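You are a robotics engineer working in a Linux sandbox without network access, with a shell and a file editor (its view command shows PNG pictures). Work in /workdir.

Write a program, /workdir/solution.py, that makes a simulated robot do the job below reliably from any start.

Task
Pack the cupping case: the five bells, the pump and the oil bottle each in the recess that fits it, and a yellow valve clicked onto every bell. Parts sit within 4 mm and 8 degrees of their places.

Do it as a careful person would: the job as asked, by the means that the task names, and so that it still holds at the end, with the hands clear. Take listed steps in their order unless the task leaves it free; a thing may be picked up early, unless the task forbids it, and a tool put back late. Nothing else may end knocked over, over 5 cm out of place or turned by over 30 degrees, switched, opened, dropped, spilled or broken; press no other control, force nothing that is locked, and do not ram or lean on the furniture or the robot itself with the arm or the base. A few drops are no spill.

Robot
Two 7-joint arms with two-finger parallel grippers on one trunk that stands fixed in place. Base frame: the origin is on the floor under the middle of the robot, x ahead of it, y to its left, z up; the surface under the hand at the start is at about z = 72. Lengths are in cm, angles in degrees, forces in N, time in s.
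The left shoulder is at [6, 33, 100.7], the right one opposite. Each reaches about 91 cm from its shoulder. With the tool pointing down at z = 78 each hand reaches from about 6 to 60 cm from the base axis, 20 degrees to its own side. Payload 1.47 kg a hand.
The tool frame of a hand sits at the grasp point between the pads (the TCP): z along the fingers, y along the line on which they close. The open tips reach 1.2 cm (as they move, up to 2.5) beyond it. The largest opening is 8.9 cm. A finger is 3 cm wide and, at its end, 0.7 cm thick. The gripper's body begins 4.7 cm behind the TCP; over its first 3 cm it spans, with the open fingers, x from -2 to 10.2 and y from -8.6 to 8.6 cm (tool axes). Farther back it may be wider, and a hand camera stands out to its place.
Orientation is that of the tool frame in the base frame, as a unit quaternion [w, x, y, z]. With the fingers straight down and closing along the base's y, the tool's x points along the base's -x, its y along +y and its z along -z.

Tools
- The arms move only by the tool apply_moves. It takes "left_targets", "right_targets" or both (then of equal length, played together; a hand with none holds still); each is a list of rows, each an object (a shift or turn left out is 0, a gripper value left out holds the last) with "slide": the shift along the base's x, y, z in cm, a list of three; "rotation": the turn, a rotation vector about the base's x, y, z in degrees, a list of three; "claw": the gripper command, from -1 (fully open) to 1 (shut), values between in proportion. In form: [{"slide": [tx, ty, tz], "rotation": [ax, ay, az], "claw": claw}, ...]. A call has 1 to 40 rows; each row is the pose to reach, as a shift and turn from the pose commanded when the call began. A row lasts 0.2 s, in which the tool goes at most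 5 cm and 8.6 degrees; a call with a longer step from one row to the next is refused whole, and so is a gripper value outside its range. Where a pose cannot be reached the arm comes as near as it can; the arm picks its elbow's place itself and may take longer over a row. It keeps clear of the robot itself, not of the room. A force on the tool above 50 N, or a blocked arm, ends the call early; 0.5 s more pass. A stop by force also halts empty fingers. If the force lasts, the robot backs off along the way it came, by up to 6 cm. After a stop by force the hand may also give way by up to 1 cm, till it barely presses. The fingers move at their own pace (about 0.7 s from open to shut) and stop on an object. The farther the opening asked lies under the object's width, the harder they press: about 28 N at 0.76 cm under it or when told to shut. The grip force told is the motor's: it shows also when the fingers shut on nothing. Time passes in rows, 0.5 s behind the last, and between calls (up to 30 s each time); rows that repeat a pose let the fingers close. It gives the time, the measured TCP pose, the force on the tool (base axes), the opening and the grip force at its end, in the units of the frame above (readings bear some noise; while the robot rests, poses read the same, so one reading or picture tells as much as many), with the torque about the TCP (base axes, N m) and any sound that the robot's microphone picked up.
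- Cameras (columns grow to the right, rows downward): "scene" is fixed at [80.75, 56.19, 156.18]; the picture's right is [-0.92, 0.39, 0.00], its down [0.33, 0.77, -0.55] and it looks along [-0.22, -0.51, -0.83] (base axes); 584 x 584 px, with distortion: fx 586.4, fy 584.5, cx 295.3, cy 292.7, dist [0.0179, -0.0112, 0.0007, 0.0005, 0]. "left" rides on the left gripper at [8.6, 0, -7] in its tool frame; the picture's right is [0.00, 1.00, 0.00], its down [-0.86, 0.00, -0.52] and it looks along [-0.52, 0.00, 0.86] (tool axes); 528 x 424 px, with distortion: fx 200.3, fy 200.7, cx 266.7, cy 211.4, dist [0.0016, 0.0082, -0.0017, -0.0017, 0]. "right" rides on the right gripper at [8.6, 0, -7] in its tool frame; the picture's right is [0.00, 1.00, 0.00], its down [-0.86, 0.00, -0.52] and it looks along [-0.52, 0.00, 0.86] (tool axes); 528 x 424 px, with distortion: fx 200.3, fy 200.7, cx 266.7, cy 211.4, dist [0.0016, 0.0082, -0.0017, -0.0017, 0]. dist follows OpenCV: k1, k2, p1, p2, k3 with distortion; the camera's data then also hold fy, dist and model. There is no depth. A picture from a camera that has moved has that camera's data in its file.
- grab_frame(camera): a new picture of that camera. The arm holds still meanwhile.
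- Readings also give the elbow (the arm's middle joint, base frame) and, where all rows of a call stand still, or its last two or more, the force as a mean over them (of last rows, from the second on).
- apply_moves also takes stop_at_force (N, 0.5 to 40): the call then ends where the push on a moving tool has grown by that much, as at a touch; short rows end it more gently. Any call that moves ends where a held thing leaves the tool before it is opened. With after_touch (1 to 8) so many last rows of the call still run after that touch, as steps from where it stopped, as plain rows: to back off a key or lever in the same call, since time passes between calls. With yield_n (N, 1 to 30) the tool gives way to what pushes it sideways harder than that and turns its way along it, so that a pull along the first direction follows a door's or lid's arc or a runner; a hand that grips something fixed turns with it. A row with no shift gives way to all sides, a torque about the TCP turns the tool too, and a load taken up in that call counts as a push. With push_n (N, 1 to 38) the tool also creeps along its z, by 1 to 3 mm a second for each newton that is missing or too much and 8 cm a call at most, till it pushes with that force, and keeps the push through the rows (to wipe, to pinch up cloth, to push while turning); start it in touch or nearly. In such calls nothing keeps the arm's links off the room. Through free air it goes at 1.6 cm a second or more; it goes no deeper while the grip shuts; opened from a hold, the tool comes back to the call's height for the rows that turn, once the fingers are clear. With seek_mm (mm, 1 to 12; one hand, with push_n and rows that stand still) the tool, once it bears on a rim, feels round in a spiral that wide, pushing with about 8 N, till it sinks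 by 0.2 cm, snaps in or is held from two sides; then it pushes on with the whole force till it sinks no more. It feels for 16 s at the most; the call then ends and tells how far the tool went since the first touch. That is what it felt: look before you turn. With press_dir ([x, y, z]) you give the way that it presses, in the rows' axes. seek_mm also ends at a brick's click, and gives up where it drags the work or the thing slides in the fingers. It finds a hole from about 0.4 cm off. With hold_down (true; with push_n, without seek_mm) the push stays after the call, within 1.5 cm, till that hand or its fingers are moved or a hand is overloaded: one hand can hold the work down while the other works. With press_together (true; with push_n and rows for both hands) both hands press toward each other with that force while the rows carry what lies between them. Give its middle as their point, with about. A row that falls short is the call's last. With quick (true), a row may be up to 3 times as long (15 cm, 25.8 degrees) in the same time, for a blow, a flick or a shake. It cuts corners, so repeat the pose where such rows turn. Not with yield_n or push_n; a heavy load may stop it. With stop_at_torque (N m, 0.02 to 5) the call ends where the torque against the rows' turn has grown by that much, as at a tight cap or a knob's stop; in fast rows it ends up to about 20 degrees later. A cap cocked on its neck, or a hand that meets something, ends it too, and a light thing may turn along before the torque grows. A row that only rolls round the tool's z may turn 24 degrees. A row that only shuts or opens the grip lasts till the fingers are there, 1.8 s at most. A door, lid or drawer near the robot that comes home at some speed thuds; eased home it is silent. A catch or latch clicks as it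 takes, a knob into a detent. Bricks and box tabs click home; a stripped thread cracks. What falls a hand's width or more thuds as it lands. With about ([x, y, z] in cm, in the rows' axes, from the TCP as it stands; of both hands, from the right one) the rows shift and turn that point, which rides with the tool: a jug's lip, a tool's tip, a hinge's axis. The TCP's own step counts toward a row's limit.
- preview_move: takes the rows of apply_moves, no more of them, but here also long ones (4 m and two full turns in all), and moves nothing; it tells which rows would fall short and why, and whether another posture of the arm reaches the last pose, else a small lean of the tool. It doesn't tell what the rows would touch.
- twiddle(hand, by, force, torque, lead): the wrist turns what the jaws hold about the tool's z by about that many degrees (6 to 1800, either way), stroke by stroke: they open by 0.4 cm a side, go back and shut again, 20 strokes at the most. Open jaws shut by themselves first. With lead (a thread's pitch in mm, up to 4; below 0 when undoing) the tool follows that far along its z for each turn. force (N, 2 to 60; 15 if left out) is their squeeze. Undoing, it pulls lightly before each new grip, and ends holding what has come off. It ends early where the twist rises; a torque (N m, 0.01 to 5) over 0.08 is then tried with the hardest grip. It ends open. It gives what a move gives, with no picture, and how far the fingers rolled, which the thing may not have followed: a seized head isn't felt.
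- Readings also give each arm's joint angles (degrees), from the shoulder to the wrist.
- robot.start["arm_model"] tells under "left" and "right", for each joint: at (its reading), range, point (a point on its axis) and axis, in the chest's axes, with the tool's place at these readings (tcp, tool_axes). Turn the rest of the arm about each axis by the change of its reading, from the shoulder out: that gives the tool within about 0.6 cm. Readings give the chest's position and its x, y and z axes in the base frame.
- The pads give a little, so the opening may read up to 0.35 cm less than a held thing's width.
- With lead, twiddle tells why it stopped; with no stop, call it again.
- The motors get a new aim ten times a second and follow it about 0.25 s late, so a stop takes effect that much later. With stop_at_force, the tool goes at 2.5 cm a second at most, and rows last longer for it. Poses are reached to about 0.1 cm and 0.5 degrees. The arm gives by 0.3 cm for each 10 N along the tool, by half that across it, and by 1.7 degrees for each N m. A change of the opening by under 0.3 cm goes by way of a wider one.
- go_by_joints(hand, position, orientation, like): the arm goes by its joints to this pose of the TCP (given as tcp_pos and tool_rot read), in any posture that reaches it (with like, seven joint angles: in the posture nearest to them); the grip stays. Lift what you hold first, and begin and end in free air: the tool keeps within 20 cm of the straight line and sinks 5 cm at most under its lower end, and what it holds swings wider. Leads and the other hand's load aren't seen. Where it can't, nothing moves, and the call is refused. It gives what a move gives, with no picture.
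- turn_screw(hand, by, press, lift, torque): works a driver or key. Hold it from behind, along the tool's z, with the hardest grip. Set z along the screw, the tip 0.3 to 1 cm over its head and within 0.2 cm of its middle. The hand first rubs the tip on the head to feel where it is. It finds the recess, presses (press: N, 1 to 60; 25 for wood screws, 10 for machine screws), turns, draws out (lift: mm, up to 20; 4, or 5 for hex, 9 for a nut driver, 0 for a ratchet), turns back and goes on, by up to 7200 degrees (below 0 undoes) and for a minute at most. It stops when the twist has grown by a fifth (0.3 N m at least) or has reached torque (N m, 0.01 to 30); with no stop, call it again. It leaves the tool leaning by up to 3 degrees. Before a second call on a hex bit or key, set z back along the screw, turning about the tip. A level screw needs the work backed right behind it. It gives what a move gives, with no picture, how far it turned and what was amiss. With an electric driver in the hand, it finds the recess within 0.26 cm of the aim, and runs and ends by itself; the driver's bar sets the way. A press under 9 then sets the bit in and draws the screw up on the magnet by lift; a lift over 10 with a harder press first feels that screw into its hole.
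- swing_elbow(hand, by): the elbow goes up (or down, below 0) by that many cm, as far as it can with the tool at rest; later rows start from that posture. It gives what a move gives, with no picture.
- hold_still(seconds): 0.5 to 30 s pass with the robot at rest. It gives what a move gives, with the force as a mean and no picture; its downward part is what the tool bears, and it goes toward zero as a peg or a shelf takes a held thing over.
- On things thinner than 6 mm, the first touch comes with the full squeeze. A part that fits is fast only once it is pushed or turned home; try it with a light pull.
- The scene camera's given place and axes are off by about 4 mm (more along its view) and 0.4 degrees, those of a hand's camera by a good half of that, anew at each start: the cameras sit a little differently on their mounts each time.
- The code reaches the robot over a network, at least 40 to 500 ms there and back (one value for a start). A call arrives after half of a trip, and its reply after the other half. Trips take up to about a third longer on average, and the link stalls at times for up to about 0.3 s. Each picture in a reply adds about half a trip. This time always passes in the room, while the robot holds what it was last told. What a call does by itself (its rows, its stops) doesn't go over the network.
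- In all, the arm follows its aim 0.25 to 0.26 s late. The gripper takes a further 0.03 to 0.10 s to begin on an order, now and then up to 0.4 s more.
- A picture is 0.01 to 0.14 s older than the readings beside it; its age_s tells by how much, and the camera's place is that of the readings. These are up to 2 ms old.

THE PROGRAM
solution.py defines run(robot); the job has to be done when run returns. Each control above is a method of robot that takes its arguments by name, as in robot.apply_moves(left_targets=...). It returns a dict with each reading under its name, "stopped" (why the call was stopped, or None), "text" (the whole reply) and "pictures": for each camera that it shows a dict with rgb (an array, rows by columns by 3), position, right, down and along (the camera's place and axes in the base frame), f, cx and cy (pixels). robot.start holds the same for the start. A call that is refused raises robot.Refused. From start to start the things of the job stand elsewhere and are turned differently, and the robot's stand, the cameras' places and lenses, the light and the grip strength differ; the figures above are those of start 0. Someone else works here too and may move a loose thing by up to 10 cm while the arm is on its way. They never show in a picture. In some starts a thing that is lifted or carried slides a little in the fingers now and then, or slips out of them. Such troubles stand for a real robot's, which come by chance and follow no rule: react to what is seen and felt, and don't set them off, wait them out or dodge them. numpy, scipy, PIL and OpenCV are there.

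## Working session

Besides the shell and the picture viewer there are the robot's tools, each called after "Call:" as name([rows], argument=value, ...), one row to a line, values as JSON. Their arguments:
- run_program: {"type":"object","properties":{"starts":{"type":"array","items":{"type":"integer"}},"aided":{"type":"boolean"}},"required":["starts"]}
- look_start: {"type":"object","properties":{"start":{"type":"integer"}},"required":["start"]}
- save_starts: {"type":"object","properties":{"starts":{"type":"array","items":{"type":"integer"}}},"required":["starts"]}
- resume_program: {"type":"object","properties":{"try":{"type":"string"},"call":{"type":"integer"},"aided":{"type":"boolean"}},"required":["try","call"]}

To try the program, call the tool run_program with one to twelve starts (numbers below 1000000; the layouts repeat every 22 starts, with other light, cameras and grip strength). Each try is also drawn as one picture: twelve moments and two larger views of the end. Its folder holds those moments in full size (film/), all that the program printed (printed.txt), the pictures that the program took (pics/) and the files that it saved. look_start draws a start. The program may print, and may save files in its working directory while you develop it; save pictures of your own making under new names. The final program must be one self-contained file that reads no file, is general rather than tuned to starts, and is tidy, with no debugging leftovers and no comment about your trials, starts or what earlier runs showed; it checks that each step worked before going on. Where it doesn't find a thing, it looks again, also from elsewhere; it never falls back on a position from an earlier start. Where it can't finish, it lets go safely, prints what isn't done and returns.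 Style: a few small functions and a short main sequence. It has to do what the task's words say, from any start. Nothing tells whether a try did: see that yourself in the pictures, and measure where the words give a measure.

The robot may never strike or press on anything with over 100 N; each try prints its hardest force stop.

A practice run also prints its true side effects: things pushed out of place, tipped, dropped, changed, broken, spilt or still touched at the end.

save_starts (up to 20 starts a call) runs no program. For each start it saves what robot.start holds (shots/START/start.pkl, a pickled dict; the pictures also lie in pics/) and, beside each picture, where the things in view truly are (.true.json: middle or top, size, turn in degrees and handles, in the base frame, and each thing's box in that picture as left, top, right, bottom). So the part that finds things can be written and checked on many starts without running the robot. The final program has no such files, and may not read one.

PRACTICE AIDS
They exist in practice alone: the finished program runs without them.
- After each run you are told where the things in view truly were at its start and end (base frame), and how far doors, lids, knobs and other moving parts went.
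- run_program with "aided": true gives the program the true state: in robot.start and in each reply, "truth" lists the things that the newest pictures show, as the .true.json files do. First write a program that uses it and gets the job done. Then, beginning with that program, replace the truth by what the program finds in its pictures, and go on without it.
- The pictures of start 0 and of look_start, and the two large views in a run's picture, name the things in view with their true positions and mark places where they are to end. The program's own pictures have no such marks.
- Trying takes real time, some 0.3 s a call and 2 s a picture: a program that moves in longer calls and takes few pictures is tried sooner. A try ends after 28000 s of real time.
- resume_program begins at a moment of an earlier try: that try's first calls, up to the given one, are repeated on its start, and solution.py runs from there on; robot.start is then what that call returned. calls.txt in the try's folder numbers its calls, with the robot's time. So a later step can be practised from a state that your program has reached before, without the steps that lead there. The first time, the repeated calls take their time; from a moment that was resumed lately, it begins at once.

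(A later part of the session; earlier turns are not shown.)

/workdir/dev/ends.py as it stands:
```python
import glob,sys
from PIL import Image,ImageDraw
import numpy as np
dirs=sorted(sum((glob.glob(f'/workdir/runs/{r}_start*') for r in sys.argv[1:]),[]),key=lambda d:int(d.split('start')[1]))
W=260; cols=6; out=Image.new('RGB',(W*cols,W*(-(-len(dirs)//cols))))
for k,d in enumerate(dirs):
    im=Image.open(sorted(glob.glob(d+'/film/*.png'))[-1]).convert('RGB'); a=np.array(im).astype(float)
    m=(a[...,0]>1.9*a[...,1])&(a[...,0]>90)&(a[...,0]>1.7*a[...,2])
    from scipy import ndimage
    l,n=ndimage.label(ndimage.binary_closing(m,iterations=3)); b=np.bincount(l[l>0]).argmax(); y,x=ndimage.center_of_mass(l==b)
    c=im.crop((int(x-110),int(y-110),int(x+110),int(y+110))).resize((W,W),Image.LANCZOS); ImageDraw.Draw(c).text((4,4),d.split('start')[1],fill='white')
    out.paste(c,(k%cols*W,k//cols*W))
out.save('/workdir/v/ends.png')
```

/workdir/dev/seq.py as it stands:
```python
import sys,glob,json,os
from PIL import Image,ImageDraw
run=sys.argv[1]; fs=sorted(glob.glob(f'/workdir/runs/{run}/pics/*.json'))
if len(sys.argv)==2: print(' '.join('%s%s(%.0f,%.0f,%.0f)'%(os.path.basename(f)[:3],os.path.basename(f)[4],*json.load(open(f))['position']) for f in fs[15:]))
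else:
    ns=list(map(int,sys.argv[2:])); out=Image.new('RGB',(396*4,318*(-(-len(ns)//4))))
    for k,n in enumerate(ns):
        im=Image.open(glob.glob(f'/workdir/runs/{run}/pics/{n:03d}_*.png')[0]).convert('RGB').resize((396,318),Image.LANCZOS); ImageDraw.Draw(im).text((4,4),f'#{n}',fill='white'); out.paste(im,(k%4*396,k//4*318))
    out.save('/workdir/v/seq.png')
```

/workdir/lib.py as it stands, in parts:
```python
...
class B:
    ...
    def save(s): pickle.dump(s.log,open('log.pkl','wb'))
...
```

Call:
run_program(starts=[440,442,445,448,449,450,452,453,454,457,460], aided=false)

```text
start 440: the program ran to its end; ended at 783 s after 403 calls; force stops 0; side effects: none; picture: runs/023_start440/film.png
truly, at the start (base frame, cm): largest cupping bell middle [70.7, -14.7, 76.1], turned -76.0 degrees; large cupping bell middle [49.6, 36.8, 75.7], turned -81.0 degrees; medium cupping bell middle [79.2, 36.9, 76.1], turned 83.0 degrees; small cupping bell middle [62.6, -10.4, 76.1], turned 40.0 degrees; smallest cupping bell middle [90.4, 16.5, 75.2], turned -107.0 degrees; cupping pump middle [52.0, 25.4, 74.1], turned 168.0 degrees; mugwort oil bottle middle [45.0, 4.9, 75.2], turned 153.0 degrees; cupping valve middle [71.3, 34.2, 74.1], turned 96.0 degrees; cupping valve middle [59.4, 5.4, 74.1], turned -87.0 degrees; cupping valve middle [55.9, -11.7, 74.1], turned 25.0 degrees; cupping valve middle [72.9, -6.3, 74.1], turned 168.0 degrees; cupping valve middle [47.8, -3.4, 73.2], turned 82.0 degrees; green t-shirt middle [63.9, -31.0, 74.6]; cupping work board middle [68.5, 11.0, 72.4], turned -90.0 degrees
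truly, at the end (base frame, cm): largest cupping bell middle [76.8, 19.9, 77.3], turned -37.0 degrees; large cupping bell middle [77.4, 10.6, 77.3], turned -36.0 degrees; medium cupping bell middle [77.4, 1.5, 77.3], turned 46.0 degrees; small cupping bell middle [69.6, 20.9, 77.3], turned 68.0 degrees; smallest cupping bell middle [70.4, 14.1, 77.3], turned -106.0 degrees; cupping pump middle [65.3, 10.5, 75.3], turned -90.0 degrees; mugwort oil bottle middle [70.7, 0.9, 77.3], turned 90.0 degrees; cupping valve middle [77.4, 1.5, 80.7], turned 70.0 degrees; cupping valve middle [76.8, 19.9, 80.7], turned -100.0 degrees; cupping valve middle [69.6, 20.9, 80.6], turned 51.0 degrees; cupping valve middle [70.4, 14.1, 80.6], turned 110.0 degrees; cupping valve middle [77.4, 10.6, 80.7], turned 113.0 degrees; green t-shirt middle [63.9, -31.0, 74.6]; yellow t-shirt middle [64.6, 55.4, 75.0]
truly, parts that move: flat batteries drawer slides from 0 (shut) to 90 (open) mm: 0 at the start, 0 to 0 on the way, 0 at the end; spare pegs drawer slides from 0 (shut) to 90 (open) mm: 0 at the start, 0 to 0 on the way, 0 at the end; rubber bands drawer slides from 0 (shut) to 90 (open) mm: 0 at the start, 0 to 0 on the way, 0 at the end; odds and ends drawer slides from 0 (shut) to 90 (open) mm: 0 at the start, 0 to 0 on the way, 0 at the end
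The case is packed.

start 442: the program ran to its end; ended at 985 s after 476 calls; force stops 0; side effects: none; picture: runs/023_start442/film.png
truly, at the start (base frame, cm): largest cupping bell middle [50.6, -20.8, 76.1], turned 25.0 degrees; large cupping bell middle [90.1, 10.3, 75.2], turned -135.0 degrees; medium cupping bell middle [73.5, 33.4, 76.1], turned -1.0 degrees; small cupping bell middle [36.6, -10.2, 75.2], turned 179.0 degrees; smallest cupping bell middle [49.0, -10.4, 76.1], turned -138.0 degrees; cupping pump middle [44.7, 29.4, 73.9], turned 39.0 degrees; mugwort oil bottle middle [41.4, 5.6, 73.0], turned -92.0 degrees; cupping valve middle [86.0, 1.6, 73.2], turned -135.0 degrees; cupping valve middle [46.7, 15.5, 74.1], turned -4.0 degrees; cupping valve middle [57.0, 26.4, 74.1], turned 12.0 degrees; cupping valve middle [69.9, -13.3, 74.1], turned -54.0 degrees; cupping valve middle [78.9, -13.6, 74.1], turned 92.0 degrees; cupping work board middle [63.5, 6.0, 72.4], turned -90.0 degrees; cupping case middle [67.5, 6.0, 74.2], turned -90.0 degrees; green t-shirt middle [58.9, -36.0, 74.6]
truly, at the end (base frame, cm): largest cupping bell middle [71.7, 14.9, 77.3], turned 58.0 degrees; large cupping bell middle [72.3, 5.6, 77.3], turned 155.0 degrees; medium cupping bell middle [72.4, -3.4, 77.3], turned -44.0 degrees; small cupping bell middle [64.6, 16.0, 77.3], turned -144.0 degrees; smallest cupping bell middle [65.4, 9.0, 77.3], turned -136.0 degrees; cupping pump middle [60.4, 5.5, 75.3], turned -90.0 degrees; mugwort oil bottle middle [65.7, -4.0, 77.3], turned 91.0 degrees; cupping valve middle [71.7, 14.9, 80.7], turned -97.0 degrees; cupping valve middle [65.4, 9.0, 80.6], turned -20.0 degrees; cupping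 valve middle [72.4, -3.4, 80.7], turned -4.0 degrees; cupping valve middle [64.6, 16.1, 80.6], turned -25.0 degrees; cupping valve middle [72.3, 5.6, 80.7], turned 108.0 degrees; green t-shirt middle [58.9, -36.0, 74.6]; yellow t-shirt middle [59.6, 50.4, 75.0]
truly, parts that move: flat batteries drawer slides from 0 (shut) to 90 (open) mm: 0 at the start, 0 to 0 on the way, 0 at the end; spare pegs drawer slides from 0 (shut) to 90 (open) mm: 0 at the start, 0 to 0 on the way, 0 at the end; rubber bands drawer slides from 0 (shut) to 90 (open) mm: 0 at the start, 0 to 0 on the way, 0 at the end; odds and ends drawer slides from 0 (shut) to 90 (open) mm: 0 at the start, 0 to 0 on the way, 0 at the end
Looking again: the 5.1 cm bell slipped out of the fingers.
The case is packed.

start 445: the program ran to its end; ended at 865 s after 413 calls; force stops 0; side effects: none; picture: runs/023_start445/film.png
truly, at the start (base frame, cm): largest cupping bell middle [72.9, -14.1, 76.1], turned -55.0 degrees; large cupping bell middle [74.6, 36.7, 75.8], turned 158.0 degrees; medium cupping bell middle [85.8, 34.6, 75.2], turned 97.0 degrees; small cupping bell middle [65.7, -22.2, 76.1], turned 109.0 degrees; smallest cupping bell middle [47.3, 6.1, 76.1], turned -20.0 degrees; cupping pump middle [45.3, 20.3, 74.0], turned 32.0 degrees; mugwort oil bottle middle [59.6, 30.8, 76.1], turned -43.0 degrees; cupping valve middle [40.9, -7.7, 73.2], turned 133.0 degrees; cupping valve middle [83.0, 2.3, 73.2], turned -133.0 degrees; cupping valve middle [68.3, 30.4, 74.1], turned 137.0 degrees; cupping valve middle [55.6, -11.9, 74.1], turned 12.0 degrees; cupping valve middle [63.4, -14.2, 74.1], turned -25.0 degrees; cupping work board middle [63.5, 6.0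, 72.4], turned -90.0 degrees; cupping case middle [67.5, 6.0, 74.2], turned -90.0 degrees; yellow t-shirt middle [59.6, 50.4, 75.0]; green t-shirt middle [58.9, -36.0, 74.6]
truly, at the end (base frame, cm): largest cupping bell middle [71.8, 15.1, 77.3], turned -43.0 degrees; large cupping bell middle [72.4, 5.4, 77.3], turned 51.0 degrees; medium cupping bell middle [72.4, -3.4, 77.3], turned 66.0 degrees; small cupping bell middle [64.6, 16.1, 77.3], turned -149.0 degrees; smallest cupping bell middle [65.3, 9.1, 77.3], turned -41.0 degrees; cupping pump middle [60.4, 5.4, 75.3], turned -90.0 degrees; mugwort oil bottle middle [65.7, -4.0, 77.3], turned -90.0 degrees; cupping valve middle [72.4, 5.4, 80.7], turned 153.0 degrees; cupping valve middle [71.8, 15.1, 80.7], turned -69.0 degrees; cupping valve middle [64.6, 16.1, 80.6], turned 127.0 degrees; cupping valve middle [65.3, 9.1, 80.6], turned 25.0 degrees; cupping valve middle [72.4, -3.4, 80.6], turned -13.0 degrees; green t-shirt middle [58.9, -36.0, 74.6]; yellow t-shirt middle [59.6, 50.4, 75.0]
truly, parts that move: flat batteries drawer slides from 0 (shut) to 90 (open) mm: 0 at the start, 0 to 0 on the way, 0 at the end; spare pegs drawer slides from 0 (shut) to 90 (open) mm: 0 at the start, 0 to 0 on the way, 0 at the end; rubber bands drawer slides from 0 (shut) to 90 (open) mm: 0 at the start, 0 to 0 on the way, 0 at the end; odds and ends drawer slides from 0 (shut) to 90 (open) mm: 0 at the start, 0 to 0 on the way, 0 at the end
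Looking again: the fingers did not close on the valve.
The case is packed.

start 448: the program ran to its end; ended at 689 s after 376 calls; force stops 0; side effects: none; picture: runs/023_start448/film.png
truly, at the start (base frame, cm): largest cupping bell middle [78.3, -13.8, 76.1], turned -101.0 degrees; large cupping bell middle [55.8, 33.0, 76.1], turned 83.0 degrees; medium cupping bell middle [89.0, 29.9, 75.2], turned -90.0 degrees; small cupping bell middle [52.8, -19.3, 76.1], turned 23.0 degrees; smallest cupping bell middle [48.0, -6.2, 76.1], turned -16.0 degrees; cupping pump middle [44.1, 19.0, 73.9], turned -9.0 degrees; mugwort oil bottle middle [76.6, 32.0, 76.1], turned -35.0 degrees; cupping valve middle [46.8, 26.2, 74.1], turned -13.0 degrees; cupping valve middle [69.8, -12.6, 74.1], turned -95.0 degrees; cupping valve middle [61.4, 23.8, 74.1], turned -61.0 degrees; cupping valve middle [54.3, -9.8, 74.1], turned -95.0 degrees; cupping valve middle [46.8, -18.3, 74.1], turned 114.0 degrees; green t-shirt middle [58.9, -36.0, 74.6]; cupping case middle [67.5, 6.0, 74.2], turned -90.0 degrees; cupping work board middle [63.5, 6.0, 72.4], turned -90.0 degrees; odds and ends drawer middle [97.7, -8.8, 102.4], slid to 0.0 (shut 0.0, open 9.0)
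truly, at the end (base frame, cm): largest cupping bell middle [71.7, 15.0, 77.3], turned -124.0 degrees; large cupping bell middle [72.4, 5.4, 77.3], turned 20.0 degrees; medium cupping bell middle [72.4, -3.4, 77.3], turned -123.0 degrees; small cupping bell middle [64.6, 16.0, 77.3], turned 57.0 degrees; smallest cupping bell middle [65.4, 9.0, 77.3], turned -17.0 degrees; cupping pump middle [60.3, 5.4, 75.3], turned -90.0 degrees; mugwort oil bottle middle [65.8, -4.1, 77.3], turned -91.0 degrees; cupping valve middle [72.4, 5.4, 80.7], turned -71.0 degrees; cupping valve middle [65.3, 9.0, 80.6], turned -84.0 degrees; cupping valve middle [64.6, 16.0, 80.6], turned -29.0 degrees; cupping valve middle [72.4, -3.4, 80.7], turned -98.0 degrees; cupping valve middle [71.7, 15.0, 80.7], turned 148.0 degrees; green t-shirt middle [58.9, -36.0, 74.6]; yellow t-shirt middle [59.6, 50.4, 75.0]
truly, parts that move: odds and ends drawer slides from 0 (shut) to 90 (open) mm: 0 at the start, 0 to 0 on the way, 0 at the end; flat batteries drawer slides from 0 (shut) to 90 (open) mm: 0 at the start, 0 to 0 on the way, 0 at the end; spare pegs drawer slides from 0 (shut) to 90 (open) mm: 0 at the start, 0 to 0 on the way, 0 at the end; rubber bands drawer slides from 0 (shut) to 90 (open) mm: 0 at the start, 0 to 0 on the way, 0 at the end
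The case is packed.

start 449: the program ran to its end; ended at 1046 s after 447 calls; force stops 0; side effects: none; picture: runs/023_start449/film.png
truly, at the start (base frame, cm): largest cupping bell middle [70.5, -20.4, 76.1], turned -48.0 degrees; large cupping bell middle [86.2, 19.0, 75.2], turned 54.0 degrees; medium cupping bell middle [72.6, 26.3, 76.1], turned -172.0 degrees; small cupping bell middle [53.6, -22.9, 76.1], turned 33.0 degrees; smallest cupping bell middle [86.8, -20.6, 75.2], turned 99.0 degrees; cupping pump middle [44.2, 20.9, 73.9], turned 136.0 degrees; mugwort oil bottle middle [65.7, 21.4, 76.1], turned 86.0 degrees; cupping valve middle [44.5, -20.6, 72.9], turned -82.0 degrees; cupping valve middle [59.2, -29.2, 73.2], turned 156.0 degrees; cupping valve middle [43.8, 9.6, 72.9], turned -82.0 degrees; cupping valve middle [84.6, -1.2, 73.2], turned 0.0 degrees; cupping valve middle [63.0, -18.3, 74.1], turned 24.0 degrees; green t-shirt middle [58.9, -41.0, 74.6]; cupping work board middle [63.5, 1.0, 72.4], turned -90.0 degrees; yellow t-shirt middle [59.6, 45.4, 75.0]; cupping case middle [67.5, 1.0, 74.2], turned -90.0 degrees
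truly, at the end (base frame, cm): largest cupping bell middle [71.8, 9.9, 77.3], turned -24.0 degrees; large cupping bell middle [72.3, 0.6, 77.3], turned 67.0 degrees; medium cupping bell middle [72.5, -8.6, 77.3], turned 153.0 degrees; small cupping bell middle [64.6, 11.0, 77.3], turned 68.0 degrees; smallest cupping bell middle [65.4, 4.1, 77.3], turned -121.0 degrees; cupping pump middle [60.3, 0.6, 75.3], turned -90.0 degrees; mugwort oil bottle middle [65.8, -9.0, 77.3], turned 89.0 degrees; cupping valve middle [64.6, 11.0, 80.6], turned -137.0 degrees; cupping valve middle [72.5, -8.6, 80.7], turned -113.0 degrees; cupping valve middle [65.4, 4.1, 80.6], turned 120.0 degrees; cupping valve middle [71.8, 9.9, 80.7], turned 2.0 degrees; cupping valve middle [72.3, 0.6, 80.7], turned 32.0 degrees; green t-shirt middle [58.9, -41.0, 74.6]; yellow t-shirt middle [59.6, 45.4, 75.0]
truly, parts that move: flat batteries drawer slides from 0 (shut) to 90 (open) mm: 0 at the start, 0 to 0 on the way, 0 at the end; spare pegs drawer slides from 0 (shut) to 90 (open) mm: 0 at the start, 0 to 0 on the way, 0 at the end; rubber bands drawer slides from 0 (shut) to 90 (open) mm: 0 at the start, 0 to 0 on the way, 0 at the end; odds and ends drawer slides from 0 (shut) to 90 (open) mm: 0 at the start, 0 to 0 on the way, 0 at the end
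Looking again: the 3.0 cm bell slipped out of the fingers.
The case is packed.

start 450: the program ran to its end; ended at 850 s after 444 calls; force stops 0; side effects: none; picture: runs/023_start450/film.png
truly, at the start (base frame, cm): largest cupping bell middle [76.6, -21.6, 76.1], turned -79.0 degrees; large cupping bell middle [83.2, 30.8, 75.6], turned 109.0 degrees; medium cupping bell middle [86.9, 11.4, 75.2], turned -104.0 degrees; small cupping bell middle [49.7, -4.7, 76.1], turned 52.0 degrees; smallest cupping bell middle [52.6, 2.3, 76.1], turned 20.0 degrees; cupping pump middle [48.7, 31.0, 74.1], turned 26.0 degrees; mugwort oil bottle middle [40.7, 19.9, 75.2], turned -142.0 degrees; cupping valve middle [48.3, 8.6, 74.1], turned 87.0 degrees; cupping valve middle [63.4, -20.2, 74.1], turned 12.0 degrees; cupping valve middle [52.8, -22.4, 74.1], turned 131.0 degrees; cupping valve middle [84.7, -0.6, 73.2], turned 87.0 degrees; cupping valve middle [38.8, 4.2, 73.2], turned 85.0 degrees; green t-shirt middle [58.9, -36.0, 74.6]; folded child's t-shirt middle [84.0, -38.9, 75.1], turned -89.0 degrees; cupping work board middle [63.5, 6.0, 72.4], turned -90.0 degrees; folded child's t-shirt middle [85.0, -38.5, 73.0], turned -91.0 degrees
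truly, at the end (base frame, cm): largest cupping bell middle [71.8, 15.1, 77.3], turned -34.0 degrees; large cupping bell middle [72.3, 5.6, 77.3], turned 83.0 degrees; medium cupping bell middle [72.4, -3.5, 77.3], turned -161.0 degrees; small cupping bell middle [64.5, 16.2, 77.3], turned 60.0 degrees; smallest cupping bell middle [65.4, 9.1, 77.3], turned 18.0 degrees; cupping pump middle [60.4, 5.5, 75.3], turned -90.0 degrees; mugwort oil bottle middle [65.7, -4.0, 77.3], turned -91.0 degrees; cupping valve middle [72.4, -3.5, 80.7], turned 68.0 degrees; cupping valve middle [64.5, 16.2, 80.6], turned 68.0 degrees; cupping valve middle [72.3, 5.6, 80.7], turned 171.0 degrees; cupping valve middle [65.4, 9.1, 80.6], turned 56.0 degrees; cupping valve middle [71.8, 15.1, 80.7], turned 114.0 degrees; green t-shirt middle [58.9, -36.0, 74.6]; yellow t-shirt middle [59.6, 50.4, 75.0]
truly, parts that move: flat batteries drawer slides from 0 (shut) to 90 (open) mm: 0 at the start, 0 to 0 on the way, 0 at the end; spare pegs drawer slides from 0 (shut) to 90 (open) mm: 0 at the start, 0 to 0 on the way, 0 at the end; rubber bands drawer slides from 0 (shut) to 90 (open) mm: 0 at the start, 0 to 0 on the way, 0 at the end; odds and ends drawer slides from 0 (shut) to 90 (open) mm: 0 at the start, 0 to 0 on the way, 0 at the end
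Looking again: the fingers did not close on the valve.
The case is packed.

start 452: the program ran to its end; ended at 954 s after 445 calls; force stops 0; side effects: none; picture: runs/023_start452/film.png
truly, at the start (base frame, cm): largest cupping bell middle [77.3, -14.7, 76.1], turned -123.0 degrees; large cupping bell middle [77.0, 38.9, 76.1], turned -55.0 degrees; medium cupping bell middle [42.5, 25.0, 75.2], turned -167.0 degrees; small cupping bell middle [61.5, -10.6, 76.1], turned 6.0 degrees; smallest cupping bell middle [58.2, -17.9, 76.1], turned -177.0 degrees; cupping pump middle [63.9, 35.2, 74.1], turned -11.0 degrees; mugwort oil bottle middle [43.2, 16.1, 75.2], turned -113.0 degrees; cupping valve middle [85.4, 28.7, 74.1], turned -134.0 degrees; cupping valve middle [72.3, -6.6, 74.1], turned -94.0 degrees; cupping valve middle [43.3, -1.0, 73.2], turned 65.0 degrees; cupping valve middle [48.9, 6.8, 72.9], turned 15.0 degrees; cupping valve middle [48.4, -5.8, 73.2], turned 27.0 degrees; green t-shirt middle [63.9, -31.0, 74.6]; cupping work board middle [68.5, 11.0, 72.4], turned -90.0 degrees; folded child's t-shirt middle [89.0, -33.9, 75.1], turned -89.0 degrees; cupping case middle [72.5, 11.0, 74.2], turned -90.0 degrees
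truly, at the end (base frame, cm): largest cupping bell middle [76.9, 20.0, 77.3], turned -92.0 degrees; large cupping bell middle [77.4, 10.4, 77.3], turned -66.0 degrees; medium cupping bell middle [77.4, 1.5, 77.3], turned 163.0 degrees; small cupping bell middle [69.6, 21.1, 77.3], turned 36.0 degrees; smallest cupping bell middle [70.4, 14.1, 77.3], turned -132.0 degrees; cupping pump middle [65.4, 10.4, 75.3], turned -90.0 degrees; mugwort oil bottle middle [70.7, 1.0, 77.3], turned -90.0 degrees; cupping valve middle [76.9, 20.0, 80.7], turned -174.0 degrees; cupping valve middle [69.6, 21.1, 80.6], turned -123.0 degrees; cupping valve middle [77.4, 10.4, 80.7], turned 96.0 degrees; cupping valve middle [70.4, 14.1, 80.6], turned -88.0 degrees; cupping valve middle [77.4, 1.5, 80.7], turned 40.0 degrees; green t-shirt middle [63.9, -31.0, 74.6]; yellow t-shirt middle [64.6, 55.4, 75.0]
truly, parts that move: rubber bands drawer slides from 0 (shut) to 90 (open) mm: 0 at the start, 0 to 0 on the way, 0 at the end; odds and ends drawer slides from 0 (shut) to 90 (open) mm: 0 at the start, 0 to 0 on the way, 0 at the end
Looking again: the 5.8 cm bell is not where it was.
The case is packed.

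start 453: the program ran to its end; ended at 1050 s after 567 calls; force stops 0; side effects: none; picture: runs/023_start453/film.png
truly, at the start (base frame, cm): largest cupping bell middle [83.6, -12.7, 75.2], turned -78.0 degrees; large cupping bell middle [65.5, 34.5, 76.1], turned 176.0 degrees; medium cupping bell middle [79.4, 26.2, 76.1], turned 14.0 degrees; small cupping bell middle [42.4, -17.8, 75.2], turned -45.0 degrees; smallest cupping bell middle [72.4, -26.3, 73.4], turned 11.0 degrees; cupping pump middle [43.6, 29.7, 73.8], turned -128.0 degrees; mugwort oil bottle middle [69.2, 23.6, 76.1], turned -155.0 degrees; cupping valve middle [61.7, -11.2, 74.1], turned -52.0 degrees; cupping valve middle [53.4, 21.5, 74.1], turned 151.0 degrees; cupping valve middle [38.1, 4.6, 73.2], turned 156.0 degrees; cupping valve middle [51.7, -16.3, 74.1], turned 21.0 degrees; cupping valve middle [45.3, -4.7, 73.2], turned -137.0 degrees; cupping work board middle [63.5, 6.0, 72.4], turned -90.0 degrees; cupping case middle [67.5, 6.0, 74.2], turned -90.0 degrees; yellow t-shirt middle [59.6, 50.4, 75.0]; green t-shirt middle [58.9, -36.0, 74.6]
truly, at the end (base frame, cm): largest cupping bell middle [71.8, 15.1, 77.3], turned -61.0 degrees; large cupping bell middle [72.4, 5.4, 77.3], turned 145.0 degrees; medium cupping bell middle [72.3, -3.5, 77.3], turned -15.0 degrees; small cupping bell middle [64.5, 16.0, 77.3], turned -1.0 degrees; smallest cupping bell middle [65.4, 9.0, 77.3], turned -29.0 degrees; cupping pump middle [60.3, 5.5, 75.3], turned -89.0 degrees; mugwort oil bottle middle [65.7, -4.1, 77.3], turned -90.0 degrees; cupping valve middle [65.4, 9.0, 80.6], turned 6.0 degrees; cupping valve middle [72.4, -3.5, 80.7], turned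 112.0 degrees; cupping valve middle [71.8, 15.1, 80.7], turned -161.0 degrees; cupping valve middle [64.5, 16.0, 80.6], turned 54.0 degrees; cupping valve middle [72.4, 5.4, 80.7], turned -106.0 degrees; green t-shirt middle [58.9, -36.0, 74.6]; yellow t-shirt middle [59.6, 50.4, 75.0]
truly, parts that move: rubber bands drawer slides from 0 (shut) to 90 (open) mm: 0 at the start, 0 to 0 on the way, 0 at the end; odds and ends drawer slides from 0 (shut) to 90 (open) mm: 0 at the start, 0 to 0 on the way, 0 at the end
Looking again: the 3.7 cm bell does not go in.
Looking again: stopped in row 1 (left hand): the held thing left the tool; the commanded pose is now the measured one.
The case is packed.

start 454: the program ran to its end; ended at 722 s after 397 calls; force stops 0; side effects: none; picture: runs/023_start454/film.png
truly, at the start (base frame, cm): largest cupping bell middle [84.0, -20.1, 75.2], turned -102.0 degrees; large cupping bell middle [70.4, 26.6, 76.1], turned 168.0 degrees; medium cupping bell middle [53.8, 26.2, 76.1], turned 90.0 degrees; small cupping bell middle [49.0, -18.0, 76.1], turned -14.0 degrees; smallest cupping bell middle [58.4, -16.6, 76.1], turned 149.0 degrees; cupping pump middle [49.8, 10.5, 74.1], turned -88.0 degrees; mugwort oil bottle middle [73.2, 39.2, 73.3], turned 76.0 degrees; cupping valve middle [65.8, -17.3, 74.1], turned 139.0 degrees; cupping valve middle [36.0, 12.2, 73.2], turned 133.0 degrees; cupping valve middle [72.9, -16.1, 74.1], turned -88.0 degrees; cupping valve middle [51.9, 21.6, 74.1], turned -180.0 degrees; cupping valve middle [40.5, 24.1, 73.2], turned 33.0 degrees; cupping work board middle [63.5, 6.0, 72.4], turned -90.0 degrees; cupping case middle [67.5, 6.0, 74.2], turned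 -90.0 degrees; green t-shirt middle [58.9, -36.0, 74.6]
truly, at the end (base frame, cm): largest cupping bell middle [71.8, 15.1, 77.3], turned -53.0 degrees; large cupping bell middle [72.4, 5.5, 77.3], turned 153.0 degrees; medium cupping bell middle [72.4, -3.4, 77.3], turned 74.0 degrees; small cupping bell middle [64.6, 16.0, 77.3], turned 27.0 degrees; smallest cupping bell middle [65.4, 9.1, 77.3], turned 156.0 degrees; cupping pump middle [60.3, 5.6, 75.3], turned -89.0 degrees; mugwort oil bottle middle [65.7, -3.9, 77.3], turned -90.0 degrees; cupping valve middle [64.6, 16.0, 80.6], turned 168.0 degrees; cupping valve middle [71.8, 15.1, 80.7], turned -123.0 degrees; cupping valve middle [65.4, 9.1, 80.6], turned -38.0 degrees; cupping valve middle [72.4, 5.5, 80.7], turned 163.0 degrees; cupping valve middle [72.4, -3.4, 80.7], turned 4.0 degrees; green t-shirt middle [58.9, -36.0, 74.6]; yellow t-shirt middle [59.6, 50.4, 75.0]
truly, parts that move: rubber bands drawer slides from 0 (shut) to 90 (open) mm: 0 at the start, 0 to 0 on the way, 0 at the end; odds and ends drawer slides from 0 (shut) to 90 (open) mm: 0 at the start, 0 to 0 on the way, 0 at the end
The case is packed.

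start 457: the program ran to its end; ended at 941 s after 422 calls; force stops 0; side effects: none; picture: runs/023_start457/film.png
truly, at the start (base frame, cm): largest cupping bell middle [73.0, -18.2, 76.1], turned -165.0 degrees; large cupping bell middle [73.0, 24.6, 76.1], turned -95.0 degrees; medium cupping bell middle [87.3, 31.0, 74.1], turned 28.0 degrees; small cupping bell middle [63.8, -19.5, 76.1], turned -19.0 degrees; smallest cupping bell middle [50.8, 3.4, 76.1], turned 66.0 degrees; cupping pump middle [51.5, 20.5, 74.1], turned -84.0 degrees; mugwort oil bottle middle [60.8, 23.1, 76.1], turned -136.0 degrees; cupping valve middle [37.6, 10.3, 73.2], turned -55.0 degrees; cupping valve middle [41.4, 16.1, 73.2], turned -118.0 degrees; cupping valve middle [54.0, 7.9, 74.1], turned -94.0 degrees; cupping valve middle [47.8, -4.2, 74.1], turned 134.0 degrees; cupping valve middle [45.2, 3.1, 73.2], turned 118.0 degrees; cupping work board middle [63.5, 1.0, 72.4], turned -90.0 degrees; cupping case middle [67.5, 1.0, 74.2], turned -90.0 degrees; yellow t-shirt middle [59.6, 45.4, 75.0]; green t-shirt middle [58.9, -41.0, 74.6]
truly, at the end (base frame, cm): largest cupping bell middle [71.7, 10.0, 77.3], turned 167.0 degrees; large cupping bell middle [72.3, 0.7, 77.3], turned -123.0 degrees; medium cupping bell middle [72.5, -8.4, 77.3], turned 90.0 degrees; small cupping bell middle [64.5, 11.1, 77.3], turned -1.0 degrees; smallest cupping bell middle [65.4, 4.0, 77.3], turned 67.0 degrees; cupping pump middle [60.4, 0.6, 75.3], turned -90.0 degrees; mugwort oil bottle middle [65.8, -9.0, 77.3], turned -90.0 degrees; cupping valve middle [64.5, 11.1, 80.6], turned -80.0 degrees; cupping valve middle [72.3, 0.7, 80.7], turned -135.0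 degrees; cupping valve middle [65.4, 4.0, 80.6], turned -126.0 degrees; cupping valve middle [72.5, -8.4, 80.6], turned 117.0 degrees; cupping valve middle [71.7, 10.0, 80.7], turned 111.0 degrees; green t-shirt middle [58.9, -41.0, 74.6]; yellow t-shirt middle [59.6, 45.4, 75.0]
truly, parts that move: flat batteries drawer slides from 0 (shut) to 90 (open) mm: 0 at the start, 0 to 0 on the way, 0 at the end; spare pegs drawer slides from 0 (shut) to 90 (open) mm: 0 at the start, 0 to 0 on the way, 0 at the end; rubber bands drawer slides from 0 (shut) to 90 (open) mm: 0 at the start, 0 to 0 on the way, 0 at the end; odds and ends drawer slides from 0 (shut) to 90 (open) mm: 0 at the start, 0 to 0 on the way, 0 at the end
Looking again: stopped in row 11 (left hand): the held thing left the tool; the commanded pose is now the measured one.
The case is packed.

start 460: the program ran to its end; ended at 685 s after 352 calls; force stops 0; side effects: none; picture: runs/023_start460/film.png
truly, at the start (base frame, cm): largest cupping bell middle [83.2, -8.5, 75.7], turned -115.0 degrees; large cupping bell middle [42.9, 36.2, 75.2], turned -19.0 degrees; medium cupping bell middle [79.6, 33.8, 76.1], turned -144.0 degrees; small cupping bell middle [53.1, -17.7, 76.1], turned -54.0 degrees; smallest cupping bell middle [62.3, -14.5, 76.1], turned 56.0 degrees; cupping pump middle [51.5, 30.5, 74.1], turned -84.0 degrees; mugwort oil bottle middle [65.8, 36.7, 76.1], turned -46.0 degrees; cupping valve middle [46.8, 13.4, 74.1], turned -55.0 degrees; cupping valve middle [57.8, 35.8, 74.1], turned 75.0 degrees; cupping valve middle [69.7, 31.3, 74.1], turned 41.0 degrees; cupping valve middle [72.0, -16.8, 74.1], turned -125.0 degrees; cupping valve middle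 [53.9, -1.3, 74.1], turned 49.0 degrees; green t-shirt middle [58.9, -31.0, 74.6]; cupping work board middle [63.5, 11.0, 72.4], turned -90.0 degrees; cupping case middle [67.5, 11.0, 74.2], turned -90.0 degrees
truly, at the end (base frame, cm): largest cupping bell middle [71.8, 20.0, 77.3], turned -82.0 degrees; large cupping bell middle [72.3, 10.6, 77.3], turned -52.0 degrees; medium cupping bell middle [72.4, 1.5, 77.3], turned 178.0 degrees; small cupping bell middle [64.5, 21.0, 77.3], turned 8.0 degrees; smallest cupping bell middle [65.4, 14.0, 77.3], turned 85.0 degrees; cupping pump middle [60.4, 10.4, 75.3], turned -90.0 degrees; mugwort oil bottle middle [65.7, 1.0, 77.3], turned -90.0 degrees; cupping valve middle [71.8, 20.0, 80.7], turned -48.0 degrees; cupping valve middle [64.5, 21.0, 80.6], turned 58.0 degrees; cupping valve middle [72.3, 10.6, 80.7], turned 30.0 degrees; cupping valve middle [72.4, 1.5, 80.6], turned -80.0 degrees; cupping valve middle [65.4, 14.0, 80.6], turned 88.0 degrees; green t-shirt middle [58.9, -31.0, 74.6]; yellow t-shirt middle [59.6, 55.4, 75.0]
truly, parts that move: odds and ends drawer slides from 0 (shut) to 90 (open) mm: 0 at the start, 0 to 0 on the way, 0 at the end
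The case is packed.
```

```bash
cd /workdir; cmp solution.py dev/main.py && cmp solution.py runs/023_start460/solution.py && echo same; python dev/ends.py 022 023; python dev/seq.py 023_start453; cat runs/02[23]_*/printed.txt | cut -c1-90 | sed 's/row [0-9]* ([a-z]* hand)//' | sort | uniq -c
```

```text
same
041r(47,8,102) 047r(85,-12,93) 059r(71,14,96) 070r(73,16,95) 076l(72,34,93) 088l(75,4,95) 100l(77,3,94) 106l(84,26,93) 116l(74,-4,96) 127l(77,-6,95) 132l(45,-23,92) 143l(67,15,95) 227l(52,33,104) 229l(70,31,102) 231l(77,8,100) 233l(68,8,98) 236l(66,3,98) 238l(48,8,101) 241r(51,-15,103) 243r(75,-17,101) 245r(78,3,99) 247r(59,13,96) 251r(66,0,98) 253r(49,9,102) 260l(47,-25,90) 269l(70,14,93) 278l(73,14,92) 283r(72,-17,94) 294r(39,-9,93) 303r(39,-6,90) 308l(39,-26,86) 323l(53,32,105) 325l(72,35,103) 327l(76,7,102) 329l(67,11,98) 331l(65,-1,97) 333l(45,5,101) 337r(52,-19,102) 339r(77,-22,102) 341r(74,3,101) 343r(61,13,97) 345r(65,6,98) 347r(47,7,102) 352l(34,-24,85) 361l(32,-11,95) 370l(35,-12,92) 375l(43,-23,89) 384l(71,7,92) 394l(74,7,91) 398l(49,37,90) 407l(60,12,92) 416l(60,15,91) 429l(71,21,94) 439l(66,-4,96) 467l(69,-4,96) 473l(41,-1,91) 482l(75,14,98) 493l(78,13,98) 497r(49,-5,93) 506r(73,6,99) 517r(76,7,99) 523r(55,25,93) 532r(73,-3,99) 545r(76,-2,99) 549l(56,-21,91) 558l(68,15,97) 568l(71,14,97) 572l(64,-18,91) 581l(69,8,98) 591l(72,7,97) 594l(52,33,103) 597l(75,32,102) 599l(78,5,101) 601l(69,7,96) 603l(65,1,97) 605l(50,4,101) 608r(50,-14,102) 610r(71,-21,103) 612r(78,3,100) 614r(59,10,98) 617r(66,1,98) 619r(49,5,100)
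      1 Looking again: stopped in : the held thing left the tool; the commanded 
      2 Looking again: stopped in : the held thing left the tool; the commanded p
      1 Looking again: the 3.0 cm bell slipped out of the fingers.
      1 Looking again: the 3.7 cm bell does not go in.
      1 Looking again: the 4.4 cm bell is not where it was.
      1 Looking again: the 5.1 cm bell slipped out of the fingers.
      1 Looking again: the 5.8 cm bell is not where it was.
      4 Looking again: the fingers did not close on the valve.
      1 Looking again: the valve does not lie in the hand as it should.
      1 Looking again: the valve is not where it was.
     22 The case is packed.
```

View /workdir/v/ends.png

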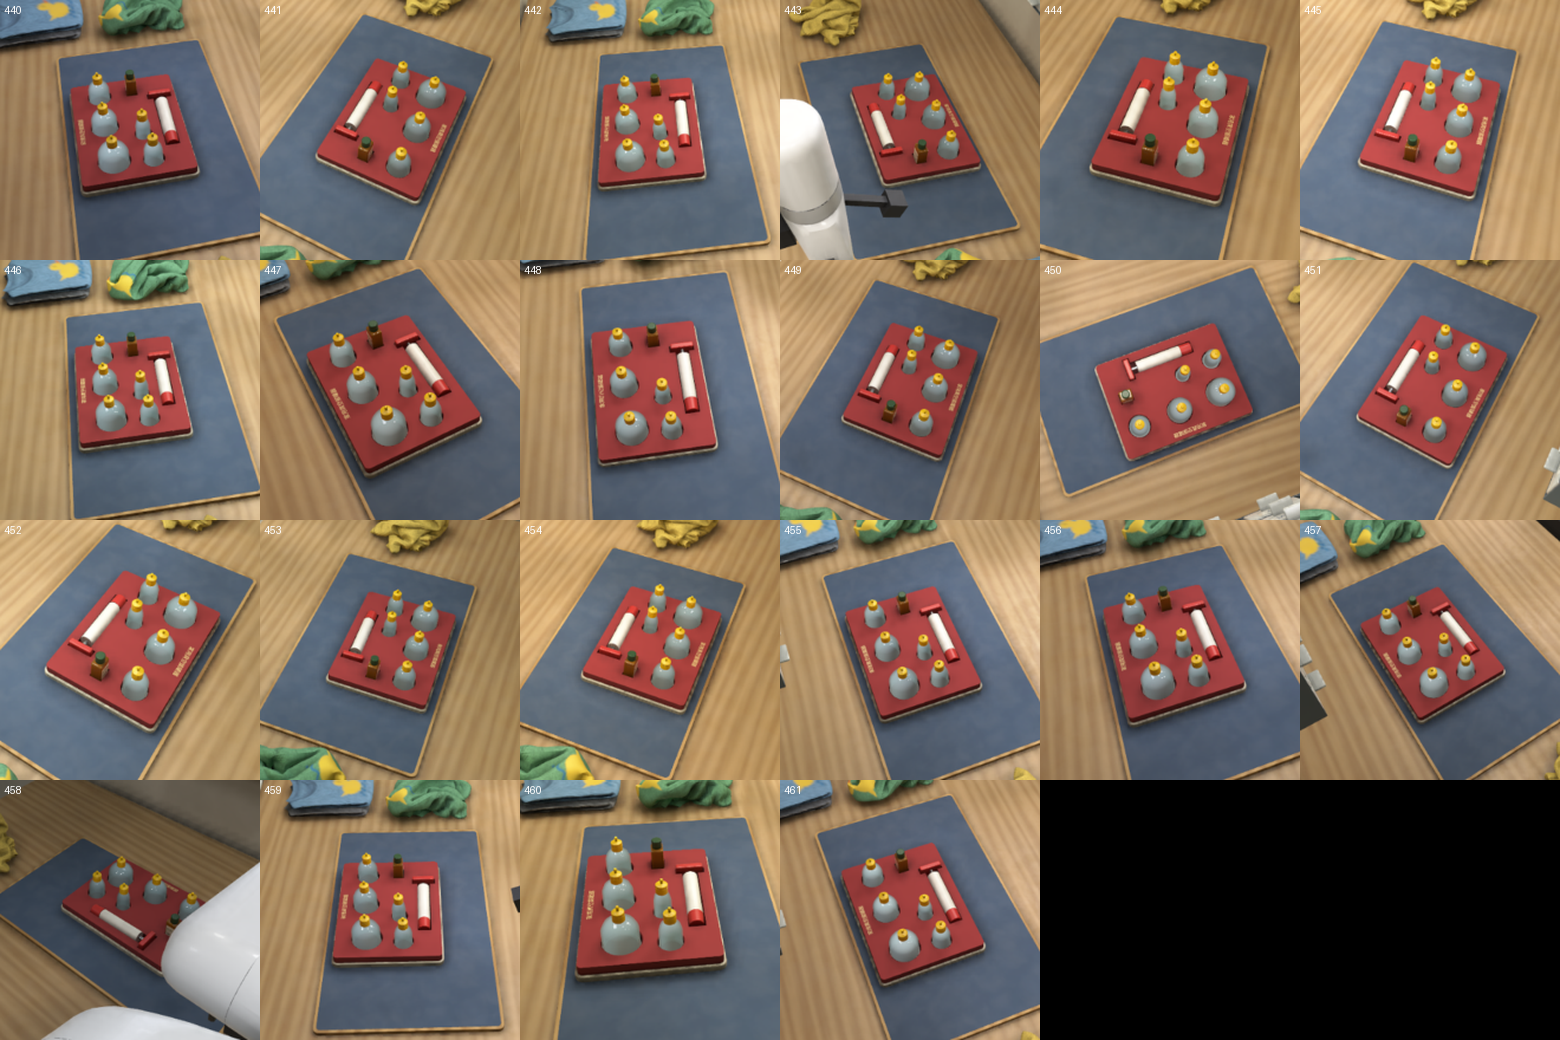

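```bash
cd /workdir; python dev/seq.py 023_start453 132 143 260 269 && cp v/seq.png v/s1.png; python dev/seq.py 022_start446 412 425 435 437 269 293 461 479 && python - <<'E'
from PIL import Image
a,b=Image.open('/workdir/v/s1.png'),Image.open('/workdir/v/seq.png')
o=Image.new('RGB',(a.width,a.height+b.height)); o.paste(a,(0,0)); o.paste(b,(0,a.height)); o.save('/workdir/v/seq.png')
E
```

```text
(no output)
```

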